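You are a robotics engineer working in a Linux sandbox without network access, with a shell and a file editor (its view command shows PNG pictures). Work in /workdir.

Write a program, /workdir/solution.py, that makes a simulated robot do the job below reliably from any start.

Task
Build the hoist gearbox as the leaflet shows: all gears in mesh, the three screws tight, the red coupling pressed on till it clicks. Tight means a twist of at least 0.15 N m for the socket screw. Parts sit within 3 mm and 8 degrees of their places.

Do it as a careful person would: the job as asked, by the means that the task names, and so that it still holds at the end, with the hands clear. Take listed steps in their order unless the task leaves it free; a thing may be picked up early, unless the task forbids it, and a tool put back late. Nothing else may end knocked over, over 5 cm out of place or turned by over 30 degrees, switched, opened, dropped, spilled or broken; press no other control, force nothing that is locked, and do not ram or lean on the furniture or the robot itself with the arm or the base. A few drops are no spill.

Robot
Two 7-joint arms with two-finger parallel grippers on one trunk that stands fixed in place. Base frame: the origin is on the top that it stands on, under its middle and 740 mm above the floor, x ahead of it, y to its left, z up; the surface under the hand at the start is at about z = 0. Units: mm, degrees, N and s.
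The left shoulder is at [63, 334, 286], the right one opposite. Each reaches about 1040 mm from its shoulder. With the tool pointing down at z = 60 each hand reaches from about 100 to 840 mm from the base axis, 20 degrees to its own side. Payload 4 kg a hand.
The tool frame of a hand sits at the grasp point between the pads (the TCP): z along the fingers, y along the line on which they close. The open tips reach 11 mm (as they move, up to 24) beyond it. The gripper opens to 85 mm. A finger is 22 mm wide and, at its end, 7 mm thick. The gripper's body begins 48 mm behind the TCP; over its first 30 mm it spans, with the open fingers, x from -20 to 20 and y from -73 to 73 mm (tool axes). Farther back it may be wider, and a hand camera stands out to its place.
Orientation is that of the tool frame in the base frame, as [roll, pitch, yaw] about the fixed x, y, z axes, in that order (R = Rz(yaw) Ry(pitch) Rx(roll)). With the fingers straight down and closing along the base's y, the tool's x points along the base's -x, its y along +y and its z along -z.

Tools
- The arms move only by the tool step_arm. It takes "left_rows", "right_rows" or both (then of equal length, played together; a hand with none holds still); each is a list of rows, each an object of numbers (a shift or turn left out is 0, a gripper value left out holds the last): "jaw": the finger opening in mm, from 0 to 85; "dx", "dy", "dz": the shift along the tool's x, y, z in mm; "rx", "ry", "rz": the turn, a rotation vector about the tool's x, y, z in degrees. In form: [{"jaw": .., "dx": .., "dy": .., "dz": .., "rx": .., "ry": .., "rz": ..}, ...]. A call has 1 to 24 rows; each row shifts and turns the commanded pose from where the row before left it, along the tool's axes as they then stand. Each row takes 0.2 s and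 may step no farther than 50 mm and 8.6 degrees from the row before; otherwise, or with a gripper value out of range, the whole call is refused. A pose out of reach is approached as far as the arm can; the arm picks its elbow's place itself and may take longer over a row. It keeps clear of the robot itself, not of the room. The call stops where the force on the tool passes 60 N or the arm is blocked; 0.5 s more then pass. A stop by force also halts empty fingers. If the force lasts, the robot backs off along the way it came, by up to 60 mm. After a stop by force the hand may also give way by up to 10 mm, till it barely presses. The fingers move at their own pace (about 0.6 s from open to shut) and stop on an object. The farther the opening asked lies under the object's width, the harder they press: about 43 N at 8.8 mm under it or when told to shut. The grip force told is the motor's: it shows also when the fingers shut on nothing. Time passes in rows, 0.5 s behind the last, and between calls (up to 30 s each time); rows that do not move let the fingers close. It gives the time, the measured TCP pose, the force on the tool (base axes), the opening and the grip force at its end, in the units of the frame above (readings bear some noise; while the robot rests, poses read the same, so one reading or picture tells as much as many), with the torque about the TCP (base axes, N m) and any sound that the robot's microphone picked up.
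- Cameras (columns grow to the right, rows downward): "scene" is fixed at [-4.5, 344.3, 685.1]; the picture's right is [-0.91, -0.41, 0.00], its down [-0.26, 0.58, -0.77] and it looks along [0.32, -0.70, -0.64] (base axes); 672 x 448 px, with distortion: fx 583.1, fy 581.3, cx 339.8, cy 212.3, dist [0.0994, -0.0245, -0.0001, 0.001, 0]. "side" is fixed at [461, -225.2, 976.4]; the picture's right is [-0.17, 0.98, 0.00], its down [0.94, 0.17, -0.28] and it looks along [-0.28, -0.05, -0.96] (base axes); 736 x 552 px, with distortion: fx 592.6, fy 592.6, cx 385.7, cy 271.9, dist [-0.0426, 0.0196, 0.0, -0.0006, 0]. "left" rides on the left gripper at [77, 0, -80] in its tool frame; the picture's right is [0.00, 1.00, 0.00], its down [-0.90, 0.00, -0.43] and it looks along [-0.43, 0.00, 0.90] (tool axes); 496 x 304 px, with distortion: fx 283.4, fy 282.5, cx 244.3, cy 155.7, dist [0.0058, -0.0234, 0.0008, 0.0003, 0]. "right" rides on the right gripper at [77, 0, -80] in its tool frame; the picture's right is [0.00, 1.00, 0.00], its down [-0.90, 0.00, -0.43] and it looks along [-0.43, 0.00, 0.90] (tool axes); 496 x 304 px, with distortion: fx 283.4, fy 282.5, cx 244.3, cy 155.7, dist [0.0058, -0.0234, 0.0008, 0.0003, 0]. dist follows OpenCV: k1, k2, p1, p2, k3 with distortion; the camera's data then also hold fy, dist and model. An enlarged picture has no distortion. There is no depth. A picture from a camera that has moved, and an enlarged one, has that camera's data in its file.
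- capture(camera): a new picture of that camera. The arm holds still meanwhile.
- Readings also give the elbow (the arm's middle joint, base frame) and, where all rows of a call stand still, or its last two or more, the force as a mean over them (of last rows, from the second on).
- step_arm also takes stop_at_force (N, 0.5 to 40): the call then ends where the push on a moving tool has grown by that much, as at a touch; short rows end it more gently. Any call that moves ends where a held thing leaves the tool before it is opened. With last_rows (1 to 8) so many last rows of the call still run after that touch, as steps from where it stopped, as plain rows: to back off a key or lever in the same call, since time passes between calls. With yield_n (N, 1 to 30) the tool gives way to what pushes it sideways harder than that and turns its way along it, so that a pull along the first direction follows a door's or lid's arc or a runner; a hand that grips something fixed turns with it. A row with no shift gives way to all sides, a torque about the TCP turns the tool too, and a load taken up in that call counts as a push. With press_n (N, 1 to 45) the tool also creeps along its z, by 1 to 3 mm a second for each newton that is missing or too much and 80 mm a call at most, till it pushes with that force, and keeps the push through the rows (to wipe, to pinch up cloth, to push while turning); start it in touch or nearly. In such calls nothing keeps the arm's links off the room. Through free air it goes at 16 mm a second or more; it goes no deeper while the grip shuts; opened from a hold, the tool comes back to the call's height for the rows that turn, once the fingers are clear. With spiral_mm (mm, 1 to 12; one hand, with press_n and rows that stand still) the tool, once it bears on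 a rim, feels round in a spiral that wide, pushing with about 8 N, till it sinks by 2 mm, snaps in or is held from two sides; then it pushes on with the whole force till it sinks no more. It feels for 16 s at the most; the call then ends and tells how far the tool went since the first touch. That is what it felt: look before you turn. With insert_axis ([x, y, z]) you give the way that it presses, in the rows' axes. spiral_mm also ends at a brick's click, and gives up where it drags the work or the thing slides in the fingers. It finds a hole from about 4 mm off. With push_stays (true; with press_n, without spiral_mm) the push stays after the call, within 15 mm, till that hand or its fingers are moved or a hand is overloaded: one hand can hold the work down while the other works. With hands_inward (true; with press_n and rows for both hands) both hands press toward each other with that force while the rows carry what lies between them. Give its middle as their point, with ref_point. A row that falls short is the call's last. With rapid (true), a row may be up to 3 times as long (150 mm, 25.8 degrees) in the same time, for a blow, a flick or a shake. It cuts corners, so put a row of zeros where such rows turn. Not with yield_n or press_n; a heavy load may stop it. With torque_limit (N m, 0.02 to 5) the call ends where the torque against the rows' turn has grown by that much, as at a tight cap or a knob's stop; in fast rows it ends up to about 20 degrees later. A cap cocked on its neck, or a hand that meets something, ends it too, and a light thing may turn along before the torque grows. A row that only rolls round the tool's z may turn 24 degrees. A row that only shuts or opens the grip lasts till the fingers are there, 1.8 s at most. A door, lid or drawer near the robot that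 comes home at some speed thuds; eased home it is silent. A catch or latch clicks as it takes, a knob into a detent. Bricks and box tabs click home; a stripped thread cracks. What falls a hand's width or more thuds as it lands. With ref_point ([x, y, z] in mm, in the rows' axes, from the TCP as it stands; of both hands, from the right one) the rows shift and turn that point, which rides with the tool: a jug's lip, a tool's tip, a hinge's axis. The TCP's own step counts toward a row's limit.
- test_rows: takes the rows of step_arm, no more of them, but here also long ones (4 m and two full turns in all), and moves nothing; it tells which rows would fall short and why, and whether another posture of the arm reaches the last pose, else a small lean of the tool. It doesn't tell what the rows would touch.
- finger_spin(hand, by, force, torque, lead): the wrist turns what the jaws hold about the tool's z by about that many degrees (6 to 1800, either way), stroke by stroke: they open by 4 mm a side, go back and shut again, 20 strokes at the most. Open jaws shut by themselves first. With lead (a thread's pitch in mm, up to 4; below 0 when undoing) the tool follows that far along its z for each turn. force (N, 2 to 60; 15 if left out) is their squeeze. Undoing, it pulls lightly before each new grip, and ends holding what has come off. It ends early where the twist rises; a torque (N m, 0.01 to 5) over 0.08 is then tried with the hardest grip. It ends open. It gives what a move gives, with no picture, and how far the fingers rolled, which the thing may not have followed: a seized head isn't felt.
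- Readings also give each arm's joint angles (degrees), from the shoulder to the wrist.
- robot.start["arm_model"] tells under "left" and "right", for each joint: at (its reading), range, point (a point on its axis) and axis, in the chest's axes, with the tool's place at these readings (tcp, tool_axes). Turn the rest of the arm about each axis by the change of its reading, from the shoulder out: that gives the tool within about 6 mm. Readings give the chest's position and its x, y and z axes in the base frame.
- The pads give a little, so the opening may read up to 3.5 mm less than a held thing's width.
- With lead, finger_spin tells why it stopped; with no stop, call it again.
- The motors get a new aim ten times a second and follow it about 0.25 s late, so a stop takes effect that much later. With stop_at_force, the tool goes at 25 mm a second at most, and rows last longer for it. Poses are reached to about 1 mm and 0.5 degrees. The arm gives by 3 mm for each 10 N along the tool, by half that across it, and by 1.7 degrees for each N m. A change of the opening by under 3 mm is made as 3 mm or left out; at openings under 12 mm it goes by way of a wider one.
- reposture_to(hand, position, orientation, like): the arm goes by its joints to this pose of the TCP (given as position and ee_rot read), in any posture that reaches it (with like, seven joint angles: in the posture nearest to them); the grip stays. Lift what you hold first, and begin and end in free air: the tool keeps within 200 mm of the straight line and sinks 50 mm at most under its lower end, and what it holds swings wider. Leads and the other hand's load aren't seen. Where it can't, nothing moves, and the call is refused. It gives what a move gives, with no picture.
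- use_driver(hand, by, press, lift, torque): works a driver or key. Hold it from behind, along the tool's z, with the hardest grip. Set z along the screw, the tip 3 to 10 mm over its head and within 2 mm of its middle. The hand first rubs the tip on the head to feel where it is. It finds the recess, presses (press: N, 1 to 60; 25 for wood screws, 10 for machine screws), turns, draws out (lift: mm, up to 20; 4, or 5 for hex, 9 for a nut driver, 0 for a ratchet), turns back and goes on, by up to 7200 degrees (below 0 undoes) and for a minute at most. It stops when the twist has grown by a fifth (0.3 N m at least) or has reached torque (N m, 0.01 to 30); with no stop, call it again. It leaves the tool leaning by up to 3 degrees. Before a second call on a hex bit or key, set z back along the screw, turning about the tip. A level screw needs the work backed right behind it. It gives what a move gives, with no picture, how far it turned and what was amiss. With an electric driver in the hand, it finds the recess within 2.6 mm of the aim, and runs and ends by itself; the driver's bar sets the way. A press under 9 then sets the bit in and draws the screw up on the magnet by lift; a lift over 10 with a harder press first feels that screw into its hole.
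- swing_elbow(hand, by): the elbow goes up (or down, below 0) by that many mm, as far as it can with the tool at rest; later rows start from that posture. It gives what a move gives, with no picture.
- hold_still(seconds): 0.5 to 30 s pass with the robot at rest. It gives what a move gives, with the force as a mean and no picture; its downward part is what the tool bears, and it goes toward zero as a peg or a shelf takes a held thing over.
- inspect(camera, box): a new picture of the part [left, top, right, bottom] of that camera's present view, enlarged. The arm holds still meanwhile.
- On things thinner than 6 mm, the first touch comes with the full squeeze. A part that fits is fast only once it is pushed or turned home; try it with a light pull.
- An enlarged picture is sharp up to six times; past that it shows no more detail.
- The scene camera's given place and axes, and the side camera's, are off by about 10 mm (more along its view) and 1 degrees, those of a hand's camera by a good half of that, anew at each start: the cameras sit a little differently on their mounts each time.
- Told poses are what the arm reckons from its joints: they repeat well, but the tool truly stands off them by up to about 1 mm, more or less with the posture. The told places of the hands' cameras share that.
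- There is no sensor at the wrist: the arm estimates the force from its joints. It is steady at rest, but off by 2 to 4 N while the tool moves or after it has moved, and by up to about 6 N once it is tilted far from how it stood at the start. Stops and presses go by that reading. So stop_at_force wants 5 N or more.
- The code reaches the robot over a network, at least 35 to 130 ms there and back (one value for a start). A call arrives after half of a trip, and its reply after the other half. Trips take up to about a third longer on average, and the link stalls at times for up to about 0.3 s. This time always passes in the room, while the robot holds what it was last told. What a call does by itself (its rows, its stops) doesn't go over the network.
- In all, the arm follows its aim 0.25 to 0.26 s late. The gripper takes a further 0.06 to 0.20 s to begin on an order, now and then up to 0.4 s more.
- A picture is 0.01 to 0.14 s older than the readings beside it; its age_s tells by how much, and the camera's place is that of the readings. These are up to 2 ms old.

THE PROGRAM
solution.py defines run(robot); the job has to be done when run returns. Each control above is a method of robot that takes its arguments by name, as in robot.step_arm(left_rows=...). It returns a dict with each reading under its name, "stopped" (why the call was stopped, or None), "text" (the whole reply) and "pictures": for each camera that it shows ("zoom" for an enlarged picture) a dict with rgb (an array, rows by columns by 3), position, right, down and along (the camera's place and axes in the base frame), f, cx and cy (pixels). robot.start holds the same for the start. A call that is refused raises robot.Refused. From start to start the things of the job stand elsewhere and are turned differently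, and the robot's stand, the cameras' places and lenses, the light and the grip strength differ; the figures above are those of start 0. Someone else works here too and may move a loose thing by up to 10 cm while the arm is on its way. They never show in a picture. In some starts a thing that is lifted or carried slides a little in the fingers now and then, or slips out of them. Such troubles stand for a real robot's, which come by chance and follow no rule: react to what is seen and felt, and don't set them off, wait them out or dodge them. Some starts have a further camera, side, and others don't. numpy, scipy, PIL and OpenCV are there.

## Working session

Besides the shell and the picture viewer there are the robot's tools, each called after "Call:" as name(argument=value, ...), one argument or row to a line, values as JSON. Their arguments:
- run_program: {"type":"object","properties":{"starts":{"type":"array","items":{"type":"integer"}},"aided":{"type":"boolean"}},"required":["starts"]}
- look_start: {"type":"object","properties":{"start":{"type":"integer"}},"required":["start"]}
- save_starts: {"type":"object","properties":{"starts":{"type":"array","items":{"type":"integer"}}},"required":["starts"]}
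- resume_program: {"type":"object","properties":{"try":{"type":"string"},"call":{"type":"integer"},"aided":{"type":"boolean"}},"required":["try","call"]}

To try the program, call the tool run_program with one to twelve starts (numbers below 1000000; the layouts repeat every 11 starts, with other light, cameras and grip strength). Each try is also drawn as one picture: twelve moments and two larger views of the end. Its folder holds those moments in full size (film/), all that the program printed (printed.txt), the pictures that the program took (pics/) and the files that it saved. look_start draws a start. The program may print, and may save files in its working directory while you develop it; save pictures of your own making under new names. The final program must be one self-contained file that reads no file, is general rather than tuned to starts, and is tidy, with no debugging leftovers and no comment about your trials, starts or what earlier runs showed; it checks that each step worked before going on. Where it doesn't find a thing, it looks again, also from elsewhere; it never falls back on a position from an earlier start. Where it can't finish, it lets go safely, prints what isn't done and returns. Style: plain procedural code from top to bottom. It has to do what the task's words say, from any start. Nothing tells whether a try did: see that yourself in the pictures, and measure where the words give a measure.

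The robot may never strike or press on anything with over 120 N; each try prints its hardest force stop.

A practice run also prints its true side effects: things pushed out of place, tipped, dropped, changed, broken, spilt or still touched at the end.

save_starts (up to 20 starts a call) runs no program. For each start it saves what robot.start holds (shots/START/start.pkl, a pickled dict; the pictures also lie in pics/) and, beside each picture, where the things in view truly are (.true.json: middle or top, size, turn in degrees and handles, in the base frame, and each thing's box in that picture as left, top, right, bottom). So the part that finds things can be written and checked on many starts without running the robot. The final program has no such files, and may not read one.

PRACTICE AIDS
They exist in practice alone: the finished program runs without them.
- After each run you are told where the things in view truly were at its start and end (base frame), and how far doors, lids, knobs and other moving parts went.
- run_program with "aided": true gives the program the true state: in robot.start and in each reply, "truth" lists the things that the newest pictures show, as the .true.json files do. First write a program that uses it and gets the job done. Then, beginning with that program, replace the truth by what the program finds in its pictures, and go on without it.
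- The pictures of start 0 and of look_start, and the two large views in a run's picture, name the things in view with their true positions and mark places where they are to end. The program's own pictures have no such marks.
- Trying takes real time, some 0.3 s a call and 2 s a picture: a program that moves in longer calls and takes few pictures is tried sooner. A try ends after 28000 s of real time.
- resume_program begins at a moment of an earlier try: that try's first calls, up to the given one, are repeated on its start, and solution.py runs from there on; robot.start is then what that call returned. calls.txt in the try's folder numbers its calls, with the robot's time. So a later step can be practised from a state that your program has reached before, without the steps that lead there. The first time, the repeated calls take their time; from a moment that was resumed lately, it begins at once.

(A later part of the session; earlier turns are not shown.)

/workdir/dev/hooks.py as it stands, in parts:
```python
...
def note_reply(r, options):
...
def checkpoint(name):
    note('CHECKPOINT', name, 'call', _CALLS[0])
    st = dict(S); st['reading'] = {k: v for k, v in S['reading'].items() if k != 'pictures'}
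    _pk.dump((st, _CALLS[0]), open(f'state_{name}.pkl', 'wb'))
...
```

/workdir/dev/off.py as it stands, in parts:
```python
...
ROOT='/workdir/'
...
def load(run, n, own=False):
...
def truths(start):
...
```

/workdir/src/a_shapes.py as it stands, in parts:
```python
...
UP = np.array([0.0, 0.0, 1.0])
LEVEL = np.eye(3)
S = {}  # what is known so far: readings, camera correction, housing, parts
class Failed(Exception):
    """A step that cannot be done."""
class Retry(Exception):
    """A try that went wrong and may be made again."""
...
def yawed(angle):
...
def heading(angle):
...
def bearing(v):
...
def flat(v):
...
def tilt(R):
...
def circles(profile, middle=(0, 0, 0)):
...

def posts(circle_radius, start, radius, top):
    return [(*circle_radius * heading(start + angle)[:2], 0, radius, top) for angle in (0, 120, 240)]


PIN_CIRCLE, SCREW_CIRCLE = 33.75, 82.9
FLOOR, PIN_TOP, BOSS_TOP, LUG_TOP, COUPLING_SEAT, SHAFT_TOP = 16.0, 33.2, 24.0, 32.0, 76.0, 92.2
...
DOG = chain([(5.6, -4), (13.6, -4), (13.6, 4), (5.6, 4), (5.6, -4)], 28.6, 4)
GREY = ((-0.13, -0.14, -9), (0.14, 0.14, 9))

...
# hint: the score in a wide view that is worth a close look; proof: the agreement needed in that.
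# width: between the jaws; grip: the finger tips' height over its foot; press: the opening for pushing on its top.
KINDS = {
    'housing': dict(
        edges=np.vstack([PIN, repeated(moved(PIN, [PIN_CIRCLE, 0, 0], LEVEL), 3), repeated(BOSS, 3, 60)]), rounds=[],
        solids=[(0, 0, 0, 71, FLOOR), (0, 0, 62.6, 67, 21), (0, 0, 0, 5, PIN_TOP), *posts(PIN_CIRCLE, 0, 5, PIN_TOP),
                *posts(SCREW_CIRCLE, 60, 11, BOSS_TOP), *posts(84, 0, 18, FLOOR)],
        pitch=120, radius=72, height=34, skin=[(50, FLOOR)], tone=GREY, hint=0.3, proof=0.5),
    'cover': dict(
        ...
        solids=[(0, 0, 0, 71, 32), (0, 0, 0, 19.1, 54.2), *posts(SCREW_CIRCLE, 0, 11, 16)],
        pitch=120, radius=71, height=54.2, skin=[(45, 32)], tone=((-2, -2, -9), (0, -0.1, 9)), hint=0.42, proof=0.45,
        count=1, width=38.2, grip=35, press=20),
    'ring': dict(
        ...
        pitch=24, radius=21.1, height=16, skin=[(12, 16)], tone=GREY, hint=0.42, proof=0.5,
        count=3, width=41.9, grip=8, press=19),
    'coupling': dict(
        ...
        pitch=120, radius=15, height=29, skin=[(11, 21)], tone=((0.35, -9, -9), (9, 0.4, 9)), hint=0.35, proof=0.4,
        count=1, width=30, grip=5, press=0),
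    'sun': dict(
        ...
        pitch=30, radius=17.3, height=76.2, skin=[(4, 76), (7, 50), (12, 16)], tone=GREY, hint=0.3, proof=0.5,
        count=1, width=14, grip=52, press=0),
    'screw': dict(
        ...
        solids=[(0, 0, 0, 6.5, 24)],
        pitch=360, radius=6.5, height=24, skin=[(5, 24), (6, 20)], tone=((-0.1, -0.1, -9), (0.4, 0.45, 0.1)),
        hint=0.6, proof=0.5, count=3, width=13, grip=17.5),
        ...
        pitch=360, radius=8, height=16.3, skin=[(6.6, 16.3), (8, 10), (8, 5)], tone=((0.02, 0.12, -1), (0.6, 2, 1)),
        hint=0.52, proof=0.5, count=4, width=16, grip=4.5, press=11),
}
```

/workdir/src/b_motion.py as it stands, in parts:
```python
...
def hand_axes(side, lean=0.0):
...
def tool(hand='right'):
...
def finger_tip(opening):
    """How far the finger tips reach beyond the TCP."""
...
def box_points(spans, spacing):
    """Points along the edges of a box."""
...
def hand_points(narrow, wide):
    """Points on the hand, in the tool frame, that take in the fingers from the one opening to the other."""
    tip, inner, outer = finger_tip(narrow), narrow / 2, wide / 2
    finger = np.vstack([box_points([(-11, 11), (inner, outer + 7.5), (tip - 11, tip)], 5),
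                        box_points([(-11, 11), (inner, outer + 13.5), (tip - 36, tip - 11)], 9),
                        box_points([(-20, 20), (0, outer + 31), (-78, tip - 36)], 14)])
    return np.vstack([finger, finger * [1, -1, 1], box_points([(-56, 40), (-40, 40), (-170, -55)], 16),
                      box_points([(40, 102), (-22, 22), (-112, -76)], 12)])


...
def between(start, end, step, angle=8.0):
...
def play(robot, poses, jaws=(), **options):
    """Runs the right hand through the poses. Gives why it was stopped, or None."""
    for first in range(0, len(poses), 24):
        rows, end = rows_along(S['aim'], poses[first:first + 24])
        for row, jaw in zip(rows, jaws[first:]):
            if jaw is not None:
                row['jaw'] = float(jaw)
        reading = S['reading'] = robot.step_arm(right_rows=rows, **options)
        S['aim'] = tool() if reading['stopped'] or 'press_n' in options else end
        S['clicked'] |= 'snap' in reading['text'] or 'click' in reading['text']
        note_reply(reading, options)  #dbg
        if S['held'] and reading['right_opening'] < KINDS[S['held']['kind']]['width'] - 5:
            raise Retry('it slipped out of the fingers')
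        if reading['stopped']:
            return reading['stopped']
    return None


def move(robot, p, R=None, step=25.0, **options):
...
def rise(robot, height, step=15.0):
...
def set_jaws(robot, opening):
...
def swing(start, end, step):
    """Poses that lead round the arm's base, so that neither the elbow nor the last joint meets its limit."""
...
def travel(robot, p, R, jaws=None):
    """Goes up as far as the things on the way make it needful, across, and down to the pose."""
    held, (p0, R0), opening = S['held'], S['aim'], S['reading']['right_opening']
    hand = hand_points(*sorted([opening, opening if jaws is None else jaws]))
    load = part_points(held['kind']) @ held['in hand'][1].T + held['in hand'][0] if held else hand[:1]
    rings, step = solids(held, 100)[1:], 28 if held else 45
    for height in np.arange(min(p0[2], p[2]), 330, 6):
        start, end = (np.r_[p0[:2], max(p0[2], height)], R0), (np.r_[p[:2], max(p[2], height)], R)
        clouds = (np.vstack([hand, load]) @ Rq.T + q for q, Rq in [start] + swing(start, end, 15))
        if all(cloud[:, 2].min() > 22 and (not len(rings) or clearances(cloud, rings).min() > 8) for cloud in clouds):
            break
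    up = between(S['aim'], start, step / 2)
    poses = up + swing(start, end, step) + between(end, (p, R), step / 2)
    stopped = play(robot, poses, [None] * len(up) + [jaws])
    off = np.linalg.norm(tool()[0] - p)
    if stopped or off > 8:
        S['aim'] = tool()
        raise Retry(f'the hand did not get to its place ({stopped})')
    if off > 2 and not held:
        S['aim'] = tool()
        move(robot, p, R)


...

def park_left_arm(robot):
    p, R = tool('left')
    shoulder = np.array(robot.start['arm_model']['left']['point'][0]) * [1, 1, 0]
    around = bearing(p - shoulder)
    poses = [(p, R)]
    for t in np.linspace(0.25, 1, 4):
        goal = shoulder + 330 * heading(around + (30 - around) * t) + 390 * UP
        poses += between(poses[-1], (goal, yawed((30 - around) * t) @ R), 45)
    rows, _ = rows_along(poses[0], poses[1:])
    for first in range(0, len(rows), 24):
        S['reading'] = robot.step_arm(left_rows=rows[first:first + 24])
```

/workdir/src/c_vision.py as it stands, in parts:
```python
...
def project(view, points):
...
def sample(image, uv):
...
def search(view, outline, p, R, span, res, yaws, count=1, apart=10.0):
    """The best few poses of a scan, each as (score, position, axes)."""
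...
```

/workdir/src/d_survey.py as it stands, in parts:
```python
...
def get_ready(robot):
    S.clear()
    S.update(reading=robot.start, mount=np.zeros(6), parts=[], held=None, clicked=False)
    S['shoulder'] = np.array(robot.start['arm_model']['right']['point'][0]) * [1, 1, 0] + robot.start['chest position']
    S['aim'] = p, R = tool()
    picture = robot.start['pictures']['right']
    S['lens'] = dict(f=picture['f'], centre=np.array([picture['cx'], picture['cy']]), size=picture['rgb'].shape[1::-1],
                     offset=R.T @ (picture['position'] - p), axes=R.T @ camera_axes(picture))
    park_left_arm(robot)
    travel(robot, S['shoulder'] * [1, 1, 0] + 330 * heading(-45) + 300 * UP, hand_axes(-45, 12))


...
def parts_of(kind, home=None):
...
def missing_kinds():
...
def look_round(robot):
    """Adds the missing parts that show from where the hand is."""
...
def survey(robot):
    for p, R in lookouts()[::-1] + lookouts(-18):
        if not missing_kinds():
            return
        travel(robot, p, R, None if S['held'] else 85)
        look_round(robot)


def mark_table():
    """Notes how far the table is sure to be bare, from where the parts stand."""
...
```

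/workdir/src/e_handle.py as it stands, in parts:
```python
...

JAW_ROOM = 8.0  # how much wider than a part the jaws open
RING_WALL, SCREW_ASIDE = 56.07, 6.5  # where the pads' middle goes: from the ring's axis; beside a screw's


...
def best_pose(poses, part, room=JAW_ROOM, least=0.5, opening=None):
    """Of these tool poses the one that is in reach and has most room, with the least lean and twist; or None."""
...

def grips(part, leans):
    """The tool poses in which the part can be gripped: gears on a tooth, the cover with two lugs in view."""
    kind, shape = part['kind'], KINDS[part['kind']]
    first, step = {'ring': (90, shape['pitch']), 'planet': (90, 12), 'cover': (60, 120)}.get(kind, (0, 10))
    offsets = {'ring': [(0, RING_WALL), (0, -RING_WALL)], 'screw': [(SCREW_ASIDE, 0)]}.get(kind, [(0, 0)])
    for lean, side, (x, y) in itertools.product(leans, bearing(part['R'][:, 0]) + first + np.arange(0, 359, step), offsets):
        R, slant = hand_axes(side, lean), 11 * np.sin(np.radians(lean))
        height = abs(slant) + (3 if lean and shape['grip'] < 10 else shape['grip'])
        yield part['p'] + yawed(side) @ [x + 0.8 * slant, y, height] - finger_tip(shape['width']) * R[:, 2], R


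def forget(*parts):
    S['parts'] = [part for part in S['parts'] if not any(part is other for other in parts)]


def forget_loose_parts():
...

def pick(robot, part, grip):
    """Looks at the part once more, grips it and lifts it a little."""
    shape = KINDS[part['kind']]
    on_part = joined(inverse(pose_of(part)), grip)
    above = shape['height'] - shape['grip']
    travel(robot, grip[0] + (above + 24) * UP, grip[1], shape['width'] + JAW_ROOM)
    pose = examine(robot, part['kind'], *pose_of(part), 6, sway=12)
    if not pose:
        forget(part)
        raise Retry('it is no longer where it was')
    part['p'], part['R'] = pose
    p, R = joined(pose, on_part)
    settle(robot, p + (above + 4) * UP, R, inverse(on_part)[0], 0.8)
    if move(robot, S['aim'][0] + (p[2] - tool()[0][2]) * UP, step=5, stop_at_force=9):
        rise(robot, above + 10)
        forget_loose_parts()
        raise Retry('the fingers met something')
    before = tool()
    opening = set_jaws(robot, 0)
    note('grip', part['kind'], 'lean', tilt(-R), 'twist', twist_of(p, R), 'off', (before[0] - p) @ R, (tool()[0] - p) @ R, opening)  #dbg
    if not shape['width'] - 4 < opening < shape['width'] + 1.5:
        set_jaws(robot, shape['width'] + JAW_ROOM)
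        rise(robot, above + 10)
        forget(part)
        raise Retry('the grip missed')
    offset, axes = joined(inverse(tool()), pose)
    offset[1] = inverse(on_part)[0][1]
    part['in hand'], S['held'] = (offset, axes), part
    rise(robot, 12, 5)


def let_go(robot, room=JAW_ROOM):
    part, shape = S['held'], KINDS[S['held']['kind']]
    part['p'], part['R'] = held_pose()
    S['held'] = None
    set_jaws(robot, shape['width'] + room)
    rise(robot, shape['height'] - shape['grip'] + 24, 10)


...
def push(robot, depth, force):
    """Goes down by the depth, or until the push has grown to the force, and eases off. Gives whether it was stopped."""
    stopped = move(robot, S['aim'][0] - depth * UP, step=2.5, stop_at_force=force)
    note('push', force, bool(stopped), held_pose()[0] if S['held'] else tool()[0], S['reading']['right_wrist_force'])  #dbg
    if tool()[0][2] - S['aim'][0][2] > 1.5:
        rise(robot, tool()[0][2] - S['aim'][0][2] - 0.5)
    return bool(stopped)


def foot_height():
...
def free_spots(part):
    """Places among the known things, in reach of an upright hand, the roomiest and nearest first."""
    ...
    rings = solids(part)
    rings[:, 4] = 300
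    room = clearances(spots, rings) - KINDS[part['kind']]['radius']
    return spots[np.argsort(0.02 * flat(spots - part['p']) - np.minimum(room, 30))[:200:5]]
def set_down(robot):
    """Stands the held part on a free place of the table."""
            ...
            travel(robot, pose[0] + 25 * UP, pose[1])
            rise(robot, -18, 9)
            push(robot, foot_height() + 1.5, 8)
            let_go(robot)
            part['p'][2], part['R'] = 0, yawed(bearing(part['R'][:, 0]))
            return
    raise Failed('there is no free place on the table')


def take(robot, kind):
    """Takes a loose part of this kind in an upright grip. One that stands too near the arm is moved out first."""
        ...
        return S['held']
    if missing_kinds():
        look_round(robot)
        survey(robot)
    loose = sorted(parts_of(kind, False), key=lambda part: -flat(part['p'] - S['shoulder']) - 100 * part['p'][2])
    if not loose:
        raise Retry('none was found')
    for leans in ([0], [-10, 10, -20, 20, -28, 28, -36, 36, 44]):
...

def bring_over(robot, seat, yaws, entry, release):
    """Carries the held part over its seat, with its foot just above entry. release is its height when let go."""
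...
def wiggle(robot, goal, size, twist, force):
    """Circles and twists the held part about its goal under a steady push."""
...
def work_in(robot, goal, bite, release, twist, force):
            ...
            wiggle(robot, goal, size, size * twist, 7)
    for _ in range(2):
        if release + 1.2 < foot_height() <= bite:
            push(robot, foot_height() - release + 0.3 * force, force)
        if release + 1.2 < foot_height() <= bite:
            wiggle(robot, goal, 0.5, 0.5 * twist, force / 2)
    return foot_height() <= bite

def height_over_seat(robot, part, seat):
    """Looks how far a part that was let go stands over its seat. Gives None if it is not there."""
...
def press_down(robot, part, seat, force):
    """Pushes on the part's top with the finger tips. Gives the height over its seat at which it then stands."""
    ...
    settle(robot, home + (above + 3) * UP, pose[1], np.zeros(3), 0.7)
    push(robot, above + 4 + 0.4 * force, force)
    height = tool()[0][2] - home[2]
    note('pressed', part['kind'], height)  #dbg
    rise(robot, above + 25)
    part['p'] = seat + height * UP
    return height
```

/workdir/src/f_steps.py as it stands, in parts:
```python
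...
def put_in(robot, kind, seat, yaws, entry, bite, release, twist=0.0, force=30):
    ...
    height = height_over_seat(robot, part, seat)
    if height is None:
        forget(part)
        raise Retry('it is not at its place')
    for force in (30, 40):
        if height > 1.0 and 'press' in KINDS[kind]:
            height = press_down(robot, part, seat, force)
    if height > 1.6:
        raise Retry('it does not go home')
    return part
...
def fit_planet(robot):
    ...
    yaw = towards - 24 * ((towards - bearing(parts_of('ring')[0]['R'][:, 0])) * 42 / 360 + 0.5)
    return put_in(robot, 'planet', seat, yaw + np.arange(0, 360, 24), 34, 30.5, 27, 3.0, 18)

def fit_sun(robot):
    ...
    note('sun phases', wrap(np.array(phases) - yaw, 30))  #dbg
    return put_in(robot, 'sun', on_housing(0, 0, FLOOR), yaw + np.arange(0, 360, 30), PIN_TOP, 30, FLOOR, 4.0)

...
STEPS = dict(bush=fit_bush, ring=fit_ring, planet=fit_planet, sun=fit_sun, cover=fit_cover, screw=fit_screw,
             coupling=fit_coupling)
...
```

```bash
cd /workdir/dev; cat > x7.py <<'EOF'
from off import *
import collections
def tone(view, shape, p, R):
    uv = project(view, circles(shape['skin'])[:, :3] @ R.T + p)[None]
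    shown = sample(view['free'], uv)[0] > 0.5
    if shown.sum()==0: return np.zeros(3),0
    red, green, blue = np.median(sample(view['rgb'], uv)[0][shown], 0) + 2
    return np.log([red / green, green / blue, green / np.median(view['rgb'][..., 1])]), shown.mean()
st=collections.defaultdict(list)
for d in sorted(glob.glob(ROOT+'runs/022_start*'))+sorted(glob.glob(ROOT+'runs/009_start*')):
    if not os.path.exists(d+'/log.txt'): continue
    for l in open(d+'/log.txt'):
        m=re.search(r'examine (\w+) (\d+) ([\d.]+) \[([^]]*)\] (\S+) (\w+)',l)
        if m:
            k,n,sh=m.group(1),int(m.group(2)),float(m.group(3)); p=np.array(m.group(4).split(),float)
            if sh>0.42:
                v=load(d,n,True); t,s=tone(v,KINDS[k],p,yawed(float(m.group(5))))
                st[k].append((*t,s,sh))
                if m.group(6)=='False' or sh<0.55: print(d[-10:],k,n,sh,p,t,round(s,2),m.group(6))
for k,a in st.items():
    a=np.array(a); a=a[a[:,4]>0.55]; print(k,len(a),a.min(0),a.max(0),KINDS[k]['tone'])
EOF
python3 x7.py | cut -c1-170
```

```text
022_start1 screw 30 0.61 [ 394.57 -115.     10.  ] [-0.05 -0.16 -0.73] 1.0 False
022_start1 screw 31 0.8 [394.59 -74.96  10.07] [-0.07 -0.17 -0.87] 1.0 False
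022_start1 screw 32 0.8 [394.56 -34.98  10.04] [-0.07 -0.13 -0.87] 1.0 False
022_start1 ring 38 1.0 [ 383.03 -459.79   -0.45] [-0.09 -0.14  0.28] 0.99 False
022_start1 screw 44 0.77 [ 394.82 -115.16   10.  ] [-0.06 -0.16 -0.9 ] 1.0 False
022_start1 screw 45 0.71 [394.74 -75.17   9.99] [-0.08 -0.16 -0.96] 1.0 False
022_start1 screw 46 0.74 [394.72 -35.32   9.99] [-0.05 -0.12 -0.87] 1.0 False
022_start1 screw 49 0.82 [394.78 -75.02  10.02] [-0.05 -0.14 -0.58] 1.0 False
022_start1 screw 50 0.74 [ 394.8  -114.97   10.01] [ 0.01 -0.15 -0.46] 1.0 False
022_start1 screw 62 0.78 [394.77 -75.05  10.07] [-0.06 -0.19 -0.9 ] 1.0 False
022_start1 screw 63 0.63 [ 394.82 -115.24   10.03] [-0.04 -0.18 -0.72] 1.0 False
022_start1 screw 69 0.74 [ 394.86 -115.21   10.01] [-0.05 -0.17 -0.92] 1.0 False
022_start1 screw 70 0.74 [394.78 -75.3   10.01] [-0.03 -0.18 -1.01] 1.0 False
022_start1 screw 72 0.79 [394.82 -75.06  10.02] [-0.06 -0.15 -0.57] 1.0 False
022_start1 screw 73 0.79 [ 394.93 -115.2    10.  ] [-0.01 -0.19 -0.48] 1.0 False
022_start1 screw 88 0.84 [394.6  -75.17  10.07] [-0.06 -0.16 -0.88] 1.0 False
022_start1 screw 89 0.69 [ 394.65 -115.34    9.99] [-0.06 -0.16 -0.73] 1.0 False
022_start1 screw 95 0.74 [ 394.4  -115.09   10.01] [-0.08 -0.14 -0.9 ] 1.0 False
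022_start1 screw 96 0.73 [394.42 -75.24  10.02] [-0.05 -0.16 -0.97] 1.0 False
022_start1 screw 98 0.79 [ 394.65 -115.19   10.  ] [-0.02 -0.16 -0.45] 1.0 False
022_start1 screw 99 0.78 [394.62 -75.16  10.02] [-0.01 -0.15 -0.6 ] 1.0 False
022_start1 screw 112 0.64 [ 394.81 -115.23   10.01] [-0.05 -0.17 -0.74] 1.0 False
022_start1 screw 113 0.83 [394.75 -75.12  10.08] [-0.05 -0.19 -0.9 ] 1.0 False
022_start1 screw 119 0.74 [ 394.76 -115.34   10.02] [-0.02 -0.19 -0.93] 1.0 False
022_start1 screw 120 0.7 [394.7  -75.44  10.01] [-0.08 -0.15 -0.97] 1.0 False
022_start1 screw 122 0.79 [395.27 -74.99  10.02] [-0.01 -0.12 -0.59] 1.0 False
022_start1 screw 123 0.78 [ 395.31 -115.06   10.02] [-0.02 -0.19 -0.49] 1.0 False
022_start1 screw 139 0.68 [ 394.58 -115.06   10.01] [-0.06 -0.15 -0.74] 1.0 False
022_start1 screw 140 0.85 [394.51 -74.96  10.08] [-0.09 -0.14 -0.87] 1.0 False
022_start1 screw 146 0.73 [ 394.63 -114.96   10.  ] [-0.08 -0.16 -0.89] 1.0 False
022_start1 screw 147 0.68 [394.56 -75.06   9.99] [-0.07 -0.13 -0.95] 1.0 False
022_start1 screw 149 0.75 [394.68 -74.92  10.04] [-0.01 -0.14 -0.6 ] 1.0 False
022_start1 screw 150 0.75 [ 394.81 -114.94   10.01] [-0.03 -0.15 -0.47] 1.0 False
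022_start1 bush 155 0.5 [289.63 -88.38  21.35] [0.07 0.52 0.09] 1.0 True
022_start1 screw 164 0.68 [ 394.56 -115.03   10.01] [-0.05 -0.16 -0.77] 1.0 False
022_start1 screw 165 0.81 [394.58 -74.89  10.07] [-0.07 -0.17 -0.86] 1.0 False
022_start1 screw 174 0.79 [ 394.32 -115.26    9.99] [-0.05 -0.16 -0.92] 1.0 False
022_start1 screw 175 0.7 [394.33 -75.29  10.02] [-0.07 -0.15 -0.97] 1.0 False
022_start1 screw 180 0.75 [394.74 -75.02  10.02] [ 0.01 -0.16 -0.61] 1.0 False
022_start1 screw 181 0.78 [ 394.8  -115.07   10.02] [ 0.   -0.17 -0.47] 1.0 False
022_start1 screw 197 0.81 [394.61 -75.02  10.07] [-0.1  -0.16 -0.88] 1.0 False
022_start1 screw 198 0.65 [ 394.62 -115.02   10.03] [-0.05 -0.17 -0.75] 1.0 False
022_start1 screw 207 0.74 [ 394.45 -115.12   10.  ] [-0.04 -0.16 -0.92] 1.0 False
022_start1 screw 208 0.69 [394.36 -75.1   10.02] [-0.08 -0.16 -0.97] 1.0 False
022_start1 screw 213 0.79 [394.88 -74.87  10.02] [-0.01 -0.17 -0.6 ] 1.0 False
022_start1 screw 214 0.8 [ 394.96 -115.      9.98] [-0.03 -0.16 -0.47] 1.0 False
022_start5 screw 29 0.74 [395.38 -76.21  10.08] [-0.04 -0.11 -0.77] 1.0 False
022_start7 screw 27 0.69 [ 395.27 -115.27   10.  ] [-0.01 -0.11 -0.72] 1.0 False
022_start8 screw 29 0.79 [394.61 -75.46   9.98] [-0.01 -0.12 -0.88] 1.0 False
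022_start8 screw 31 0.79 [394.77 -35.54  10.  ] [-0.02 -0.11 -0.89] 1.0 False
022_start8 screw 38 0.67 [395.17 -75.67   9.96] [-0.05 -0.13 -0.99] 1.0 False
022_start8 screw 39 0.66 [395.24 -35.64   9.96] [-0.05 -0.11 -0.88] 1.0 False
022_start9 screw 28 0.69 [ 394.84 -115.28   10.01] [-0.05 -0.14 -0.69] 1.0 False
022_start9 screw 29 0.77 [394.86 -75.24  10.05] [-0.06 -0.16 -0.86] 1.0 False
022_start9 screw 30 0.82 [394.98 -35.31  10.05] [-0.04 -0.15 -0.81] 1.0 False
022_start9 screw 37 0.81 [ 395.14 -115.02   10.02] [-0.04 -0.19 -0.85] 1.0 False
022_start9 screw 38 0.75 [394.91 -75.04  10.03] [-0.07 -0.17 -0.88] 1.0 False
022_start9 screw 39 0.75 [394.95 -34.93   9.99] [-0.05 -0.15 -0.77] 1.0 False
housing 10 [-0.07 -0.11  0.11  0.93  0.6 ] [0.03 0.02 0.42 1.   0.75] ((-0.13, -0.14, -9), (0.14, 0.14, 9))
planet 78 [-0.07 -0.12 -0.13  0.82  0.9 ] [0.07 0.05 1.14 1.   1.  ] ((-0.13, -0.14, -9), (0.14, 0.14, 9))
coupling 19 [ 0.77  0.03 -0.69  1.    0.61] [ 1.03  0.24 -0.27  1.    0.91] ((0.35, -9, -9), (9, 0.4, 9))
sun 26 [-0.06 -0.08 -0.67  1.    0.77] [ 0.1   0.08 -0.33  1.    0.92] ((-0.13, -0.14, -9), (0.14, 0.14, 9))
bush 115 [ 0.15  0.4  -0.36  1.    0.65] [0.43 1.02 0.31 1.   1.  ] ((0.02, 0.12, -1), (0.6, 2, 1))
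cover 16 [-0.39 -0.42  0.14  0.75  0.7 ] [-0.12 -0.2   0.26  0.92  0.86] ((-2, -2, -9), (0, -0.1, 9))
screw 99 [-0.1  -0.19 -1.01  1.    0.61] [ 0.08  0.03 -0.36  1.    0.99] ((-0.1, -0.1, -9), (0.4, 0.45, 0.1))
ring 19 [-0.09 -0.14 -0.42  0.74  0.96] [0.06 0.02 0.42 1.   1.  ] ((-0.13, -0.14, -9), (0.14, 0.14, 9))
```

```bash
cd /workdir; cp -r src v/src_022; python3 - <<'EOF'
import re
def sub(f, a, b, n=1):
    s=open(f).read(); assert s.count(a)>=1, (f,a); open(f,'w').write(s.replace(a,b) if n==0 else s.replace(a,b,n))
A,B,C,D,E,F=[f'src/{x}.py' for x in ('a_shapes','b_motion','c_vision','d_survey','e_handle','f_steps')]
# shapes
sub(A,"""def posts(circle_radius, start, radius, top):
    return [(*circle_radius * heading(start + angle)[:2], 0, radius, top) for angle in (0, 120, 240)]""",
"""def posts(circle_radius, start, radius, top):
    return [(*circle_radius * heading(start + angle)[:2], 0, radius, top) for angle in (0, 120, 240)]""")
sub(A,"GREY = ((-0.13, -0.14, -9), (0.14, 0.14, 9))","GREY = ((-0.25, -0.28, -9), (0.22, 0.2, 9))")
sub(A,"*posts(SCREW_CIRCLE, 60, 11, BOSS_TOP), *posts(84, 0, 18, FLOOR)],","*posts(SCREW_CIRCLE, 60, 11, BOSS_TOP), *posts(83.5, 0, 9, 12.5), *posts(80, 0, 12, 5.5),\n                *posts(91.5, 4.3, 6, 5.5), *posts(91.5, -4.3, 6, 5.5)],")
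sub(A,"skin=[(50, FLOOR)], tone=GREY, hint=0.3, proof=0.5),","skin=[(50, FLOOR)], tone=((-0.17, -0.19, -9), GREY[1]), hint=0.3, proof=0.5),")
sub(A,"tone=((-2, -2, -9), (0, -0.1, 9))","tone=((-2, -2, -9), (0.05, -0.05, 9))")
sub(A,"tone=((-0.1, -0.1, -9), (0.4, 0.45, 0.1))","tone=((-0.3, -0.35, -9), (0.4, 0.45, 0))")
sub(A,"grip=35, press=20)","grip=35, press=(20, 54.2))")
sub(A,"grip=8, press=19)","grip=8, press=(19, 16))")
sub(A,"grip=5, press=0)","grip=5, press=(0, 29))")
sub(A,"grip=52, press=0)","grip=25, press=(26, 16))")
sub(A,"grip=4.5, press=11)","grip=4.5, press=(11, 16.3))")
sub(A,"# width: between the jaws; grip: the finger tips' height over its foot; press: the opening for pushing on its top.",
      "# width: between the jaws; grip: the finger tips' height over its foot; press: the opening and height for pushing on it.")
# hand model
sub(B,"""                        box_points([(-20, 20), (0, outer + 31), (-78, tip - 36)], 14)])
    return np.vstack([finger, finger * [1, -1, 1], box_points([(-56, 40), (-40, 40), (-170, -55)], 16),""",
"""                        box_points([(-20, 20), (inner, outer + 31), (-78, tip - 36)], 14)])
    return np.vstack([finger, finger * [1, -1, 1], box_points([(-20, 20), (-20, 20), (-55, -48)], 7),
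                      box_points([(-56, 40), (-40, 40), (-170, -55)], 16),""")
sub(B,"""    poses = up + swing(start, end, step) + between(end, (p, R), step / 2)
    stopped = play(robot, poses, [None] * len(up) + [jaws])
""","""    stopped = play(robot, up + swing(start, end, step), [None] * len(up) + [jaws])
    if not stopped and end[0][2] > p[2]:
        stopped = move(robot, p, R, 5, stop_at_force=14)
""")
sub(B,"""        S['aim'] = tool()
        raise Retry(f'the hand did not get to its place ({stopped})')""","""        S['aim'] = tool()
        forget_loose_parts()
        raise Retry(f'the hand did not get to its place ({stopped})')""")
sub(B,"""def park_left_arm(robot):""",'''def mind_elbow(robot, limit=50):
    """Brings the elbow back over the arm, high up and aside, if it has wandered off."""
    if abs(S['reading']['right_joint angles'][2]) > limit and not S['held']:
        p, R = S['shoulder'] * [1, 1, 0] + 330 * heading(-45) + 300 * UP, hand_axes(-45, 12)
        travel(robot, p, R)
        S['reading'] = robot.reposture_to(hand='right', position=p.tolist(), like=[-45, -5, 0, 114, 0, 59, 0],
                                          orientation=Rotation.from_matrix(R).as_euler('xyz', degrees=True).tolist())
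        note_reply(S['reading'], 'reposture')  #dbg
        S['aim'] = tool()


def park_left_arm(robot):''')
sub(D,"held=None, clicked=False)","held=None, clicked=False, stale=False)")
sub(D,"""    travel(robot, S['shoulder'] * [1, 1, 0] + 330 * heading(-45) + 300 * UP, hand_axes(-45, 12))
""","""    mind_elbow(robot, -1)
""")
sub(D,"""        if not missing_kinds():
            return
        travel(robot, p, R, None if S['held'] else 85)
        look_round(robot)
""","""        if missing_kinds():
            mind_elbow(robot)
            travel(robot, p, R, None if S['held'] else 85)
            look_round(robot)
    S['stale'] = False
""")
sub(E,"""    S['parts'] = [part for part in S['parts'] if not any(part is other for other in parts)]
""","""    S['parts'] = [part for part in S['parts'] if not any(part is other for other in parts)]
    S['stale'] = True
""")
sub(E,'''def grips(part, leans):
    """The tool poses in which the part can be gripped: gears on a tooth, the cover with two lugs in view."""''','''def grips(part, leans=(0,), shifts=((0, 0),)):
    """The tool poses in which the part can be gripped: gears on a tooth, the cover with two lugs in view.
    The shifts move the pads aside and up."""''')
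sub(E,"""    for lean, side, (x, y) in itertools.product(leans, bearing(part['R'][:, 0]) + first + np.arange(0, 359, step), offsets):
        R, slant = hand_axes(side, lean), 11 * np.sin(np.radians(lean))
        height = abs(slant) + (3 if lean and shape['grip'] < 10 else shape['grip'])
        yield part['p'] + yawed(side) @ [x + 0.8 * slant, y, height] - finger_tip(shape['width']) * R[:, 2], R
""","""    sides = bearing(part['R'][:, 0]) + first + np.arange(0, 359, step)
    for lean, side, (x, y), (aside, up) in itertools.product(leans, sides, offsets, shifts):
        R, slant = hand_axes(side, lean), 11 * np.sin(np.radians(lean))
        height = up + abs(slant) + (3 if lean and shape['grip'] < 10 else shape['grip'])
        yield part['p'] + yawed(side) @ [x + aside + 0.8 * slant, y, height] - finger_tip(shape['width']) * R[:, 2], R
""")
sub(E,'''    """Goes down by the depth, or until the push has grown to the force, and eases off. Gives whether it was stopped."""
    stopped = move(robot, S['aim'][0] - depth * UP, step=2.5, stop_at_force=force)
''','''    """Goes down by the depth, or until the push has grown to the force, and eases off. Gives whether it was stopped."""
    if force > 40:
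        rise(robot, -3 - GIVE * (force - 30), 2.5)
    stopped = move(robot, S['aim'][0] - depth * UP, step=2.5, stop_at_force=force if force <= 40 else 30)
''')
sub(E,"JAW_ROOM = 8.0  # how much wider than a part the jaws open\n","JAW_ROOM = 8.0  # how much wider than a part the jaws open\nGIVE = 0.36  # mm that the arm gives for each N\n")
sub(E,"    rings[:, 4] = 300\n","    rings[:, 2], rings[:, 4] = 0, 300\n")
sub(E,"""            rise(robot, -18, 9)
            push(robot, foot_height() + 1.5, 8)
""","""            push(robot, foot_height() + 1.5, 8)
            if foot_height() > 3.5:
                forget_loose_parts()
                raise Retry('something is in the way')
""")
s=open(E).read()
i,j=s.index("def take(robot, kind):"),s.index("def bring_over(")
s=s[:i]+'''def move_out(robot, parts):
    """Moves one of these parts to a free place, with whatever grip there is room for."""
    leans = (0, -10, 10, -20, 20, -28, 28, -36, 36, 44)
    for shifts, room in (([(0, 0)], JAW_ROOM), ([(0, 3), (-6, 0), (6, 0), (-6, 3), (6, 3)], JAW_ROOM - 3)):
        for part in parts:
            grip = best_pose(grips(part, leans, shifts), part, room)
            if grip:
                pick(robot, part, grip, room)
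                set_down(robot)
                return True
    return False


def take(robot, kind):
    """Takes a loose part of this kind in an upright grip. One that stands too near the arm or another is moved first."""
    if S['stale'] or not parts_of(kind, False):
        look_round(robot)
        survey(robot)
    if S['held'] and (S['held']['kind'] != kind or tilt(-S['held']['in hand'][1]) > 5):
        set_down(robot)
    for _ in range(5):
        if S['held']:
            return S['held']
        mind_elbow(robot)
        loose = sorted(parts_of(kind, False), key=lambda part: -flat(part['p'] - S['shoulder']) - 100 * part['p'][2])
        if not loose:
            raise Retry('none was found')
        choices = [(part, grip) for part in loose for grip in [best_pose(grips(part), part)] if grip]
        near = [part for part in S['parts'] if not part['home'] and part['kind'] not in (kind, 'screw')
                and flat(part['p'] - loose[0]['p']) < KINDS[part['kind']]['radius'] + KINDS[kind]['radius'] + 40]
        if choices:
            pick(robot, *choices[0])
        elif not (move_out(robot, loose) or move_out(robot, near)):
            break
    raise Failed('there is no room to grip it')


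'''+s[j:]
open(E,'w').write(s)
sub(E,"def pick(robot, part, grip):","def pick(robot, part, grip, room=JAW_ROOM):")
sub(E,"grip[1], shape['width'] + JAW_ROOM)","grip[1], shape['width'] + room)")
sub(E,"        set_jaws(robot, shape['width'] + JAW_ROOM)\n","        set_jaws(robot, shape['width'] + room)\n")
sub(E,"""    for _ in range(2):
        if release + 1.2 < foot_height() <= bite:
            push(robot, foot_height() - release + 0.3 * force, force)
        if release + 1.2 < foot_height() <= bite:
            wiggle(robot, goal, 0.5, 0.5 * twist, force / 2)
""","""    if release + 1.2 < foot_height() <= bite:
        push(robot, foot_height() - release + GIVE * force, force)
""")
sub(E,"""    shape = KINDS[part['kind']]
    opening, above = shape['press'], part['p'][2] - seat[2]
    home = seat + (shape['height'] + finger_tip(opening)) * UP
""","""    (opening, level), above = KINDS[part['kind']]['press'], part['p'][2] - seat[2]
    home = seat + (level + finger_tip(opening)) * UP
""")
sub(E,"    push(robot, above + 4 + 0.4 * force, force)\n","    push(robot, above + 4 + GIVE * min(force, 40), force)\n")
sub(E,"""    rise(robot, above + 25)
    part['p'] = seat + height * UP
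""","""    rise(robot, KINDS[part['kind']]['height'] - level + 25)
    part['p'] = seat + max(height, 0) * UP
""")
sub(F,"""    if height is None:
        forget(part)
        raise Retry('it is not at its place')
    for force in (30, 40):
        if height > 1.0 and 'press' in KINDS[kind]:
            height = press_down(robot, part, seat, force)
    if height > 1.6:
""","""    for force in (30, 40, 50, 50):
        if 'press' in KINDS[kind] and (force == 30 if height is None else height > 1.0):
            felt = press_down(robot, part, seat, force)
            height = height_over_seat(robot, part, seat)
            height = height and min(height, abs(felt))
    if height is None:
        forget(part)
        raise Retry('it is not at its place')
    if height > 1.6:
""")
sub(F,"34, 30.5, 27, 3.0, 18)","34, 31, 27, 3.0, 12)")
sub(F,"PIN_TOP, 30, FLOOR, 4.0)","PIN_TOP, 31, FLOOR, 4.0, 38)")
EOF
cat > dev/x8.py <<'EOF'
from off import *
for st in range(11):
    S.update(shoulder=np.array([63.,-334,286]), held=None, parts=[dict(kind='housing',p=np.array([255.,-90,0]),R=LEVEL,home=True)])
    for k,c in truths(st): S['parts'].append(dict(kind=k,p=np.r_[c[:2],10 if k=='screw' else 0],R=yawed(-30 if k=='cover' else 3),home=False))
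    mark_table(); out=[]; t=time.time()
    for kind in STEPS:
        while parts_of(kind,False):
            loose=parts_of(kind,False); leans = (0, -10, 10, -20, 20, -28, 28, -36, 36, 44)
            for tag,args,room in (('.',(),8),('L',(leans,),8),('S',(leans,[(0, 3), (-6, 0), (6, 0), (-6, 3), (6, 3)]),5),('X',None,0)):
                got=loose[:1] if args is None else [p for p in loose if best_pose(grips(p,*args),p,room)]
                if got: out.append(kind[:2]+tag); forget(got[0]); break
    print(st,' '.join(out),round(time.time()-t,1))
EOF
cd dev; python3 x8.py
```

```text
0 buL buL buL buL ri. plL plL plL suL co. sc. sc. sc. co. 0.3
1 bu. buL buL buL ri. plL plL plL suL co. sc. sc. sc. co. 0.2
2 buL buL buL buL ri. plL plL plL suL co. sc. sc. sc. coL 0.3
3 buL buL buL buL ri. plL plL plL suL co. sc. sc. sc. coL 0.3
4 buL buL buL buL ri. plL plL plL suL co. sc. sc. sc. coL 0.3
5 buL buL buL buL ri. plL plL plL suL co. sc. sc. sc. coL 0.3
6 buL buL buL buL ri. plL plL plL suL co. sc. sc. sc. coL 0.3
7 buL buL buL buL ri. plL plL plL suL co. sc. sc. sc. coL 0.3
8 bu. buL buL buL ri. plL plL plL suL co. sc. sc. sc. coL 0.2
9 buL buL buL buL ri. plL plL plL suL co. sc. sc. sc. coL 0.3
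10 buL buL buL buL ri. plL plL plL suL co. sc. sc. sc. coL 0.3
```

```bash
cd /workdir; python3 dev/build.py dev t_all; cat > dev/sum.py <<'EOF'
"""sum.py RUN : one short account per start"""
import sys,glob,re
for d in sorted(glob.glob(f'/workdir/runs/{int(sys.argv[1]):03d}_start*'),key=lambda d:int(d.split('start')[1])):
    L=open(d+'/log.txt').read().splitlines()
    cps=[l.split()[3] for l in L if 'CHECKPOINT' in l]
    print('==',d.split('/')[-1],'last',cps[-1] if cps else None,'|',open(d+'/printed.txt').read().strip().replace('\n',' | ')[-200:])
    last=''
    for l in L:
        if 'CHECKPOINT' in l: last=l.split()[3]
        m=re.search(r'in hand (\w+) (\d+) ([\d.]+) \[([^]]*)\] \[([^]]*)\]',l)
        odd=m and (float(m.group(3))<0.55 or max(abs(float(x)) for x in m.group(4).split())>1.5 or max(abs(float(x)) for x in m.group(5).split())>1.5)
        m2=re.search(r'pressed (\w+) (\S+)',l)
        if 'RETRY' in l or 'DROPPED' in l or odd or (m2 and abs(float(m2.group(2)))>2.5 and m2.group(1)!='coupling') or 'thud' in l or 'wiggle' in l and 'wiggle 0.50' not in l: print('    ',last,l[:140])
EOF
```

```text
(no output)
```

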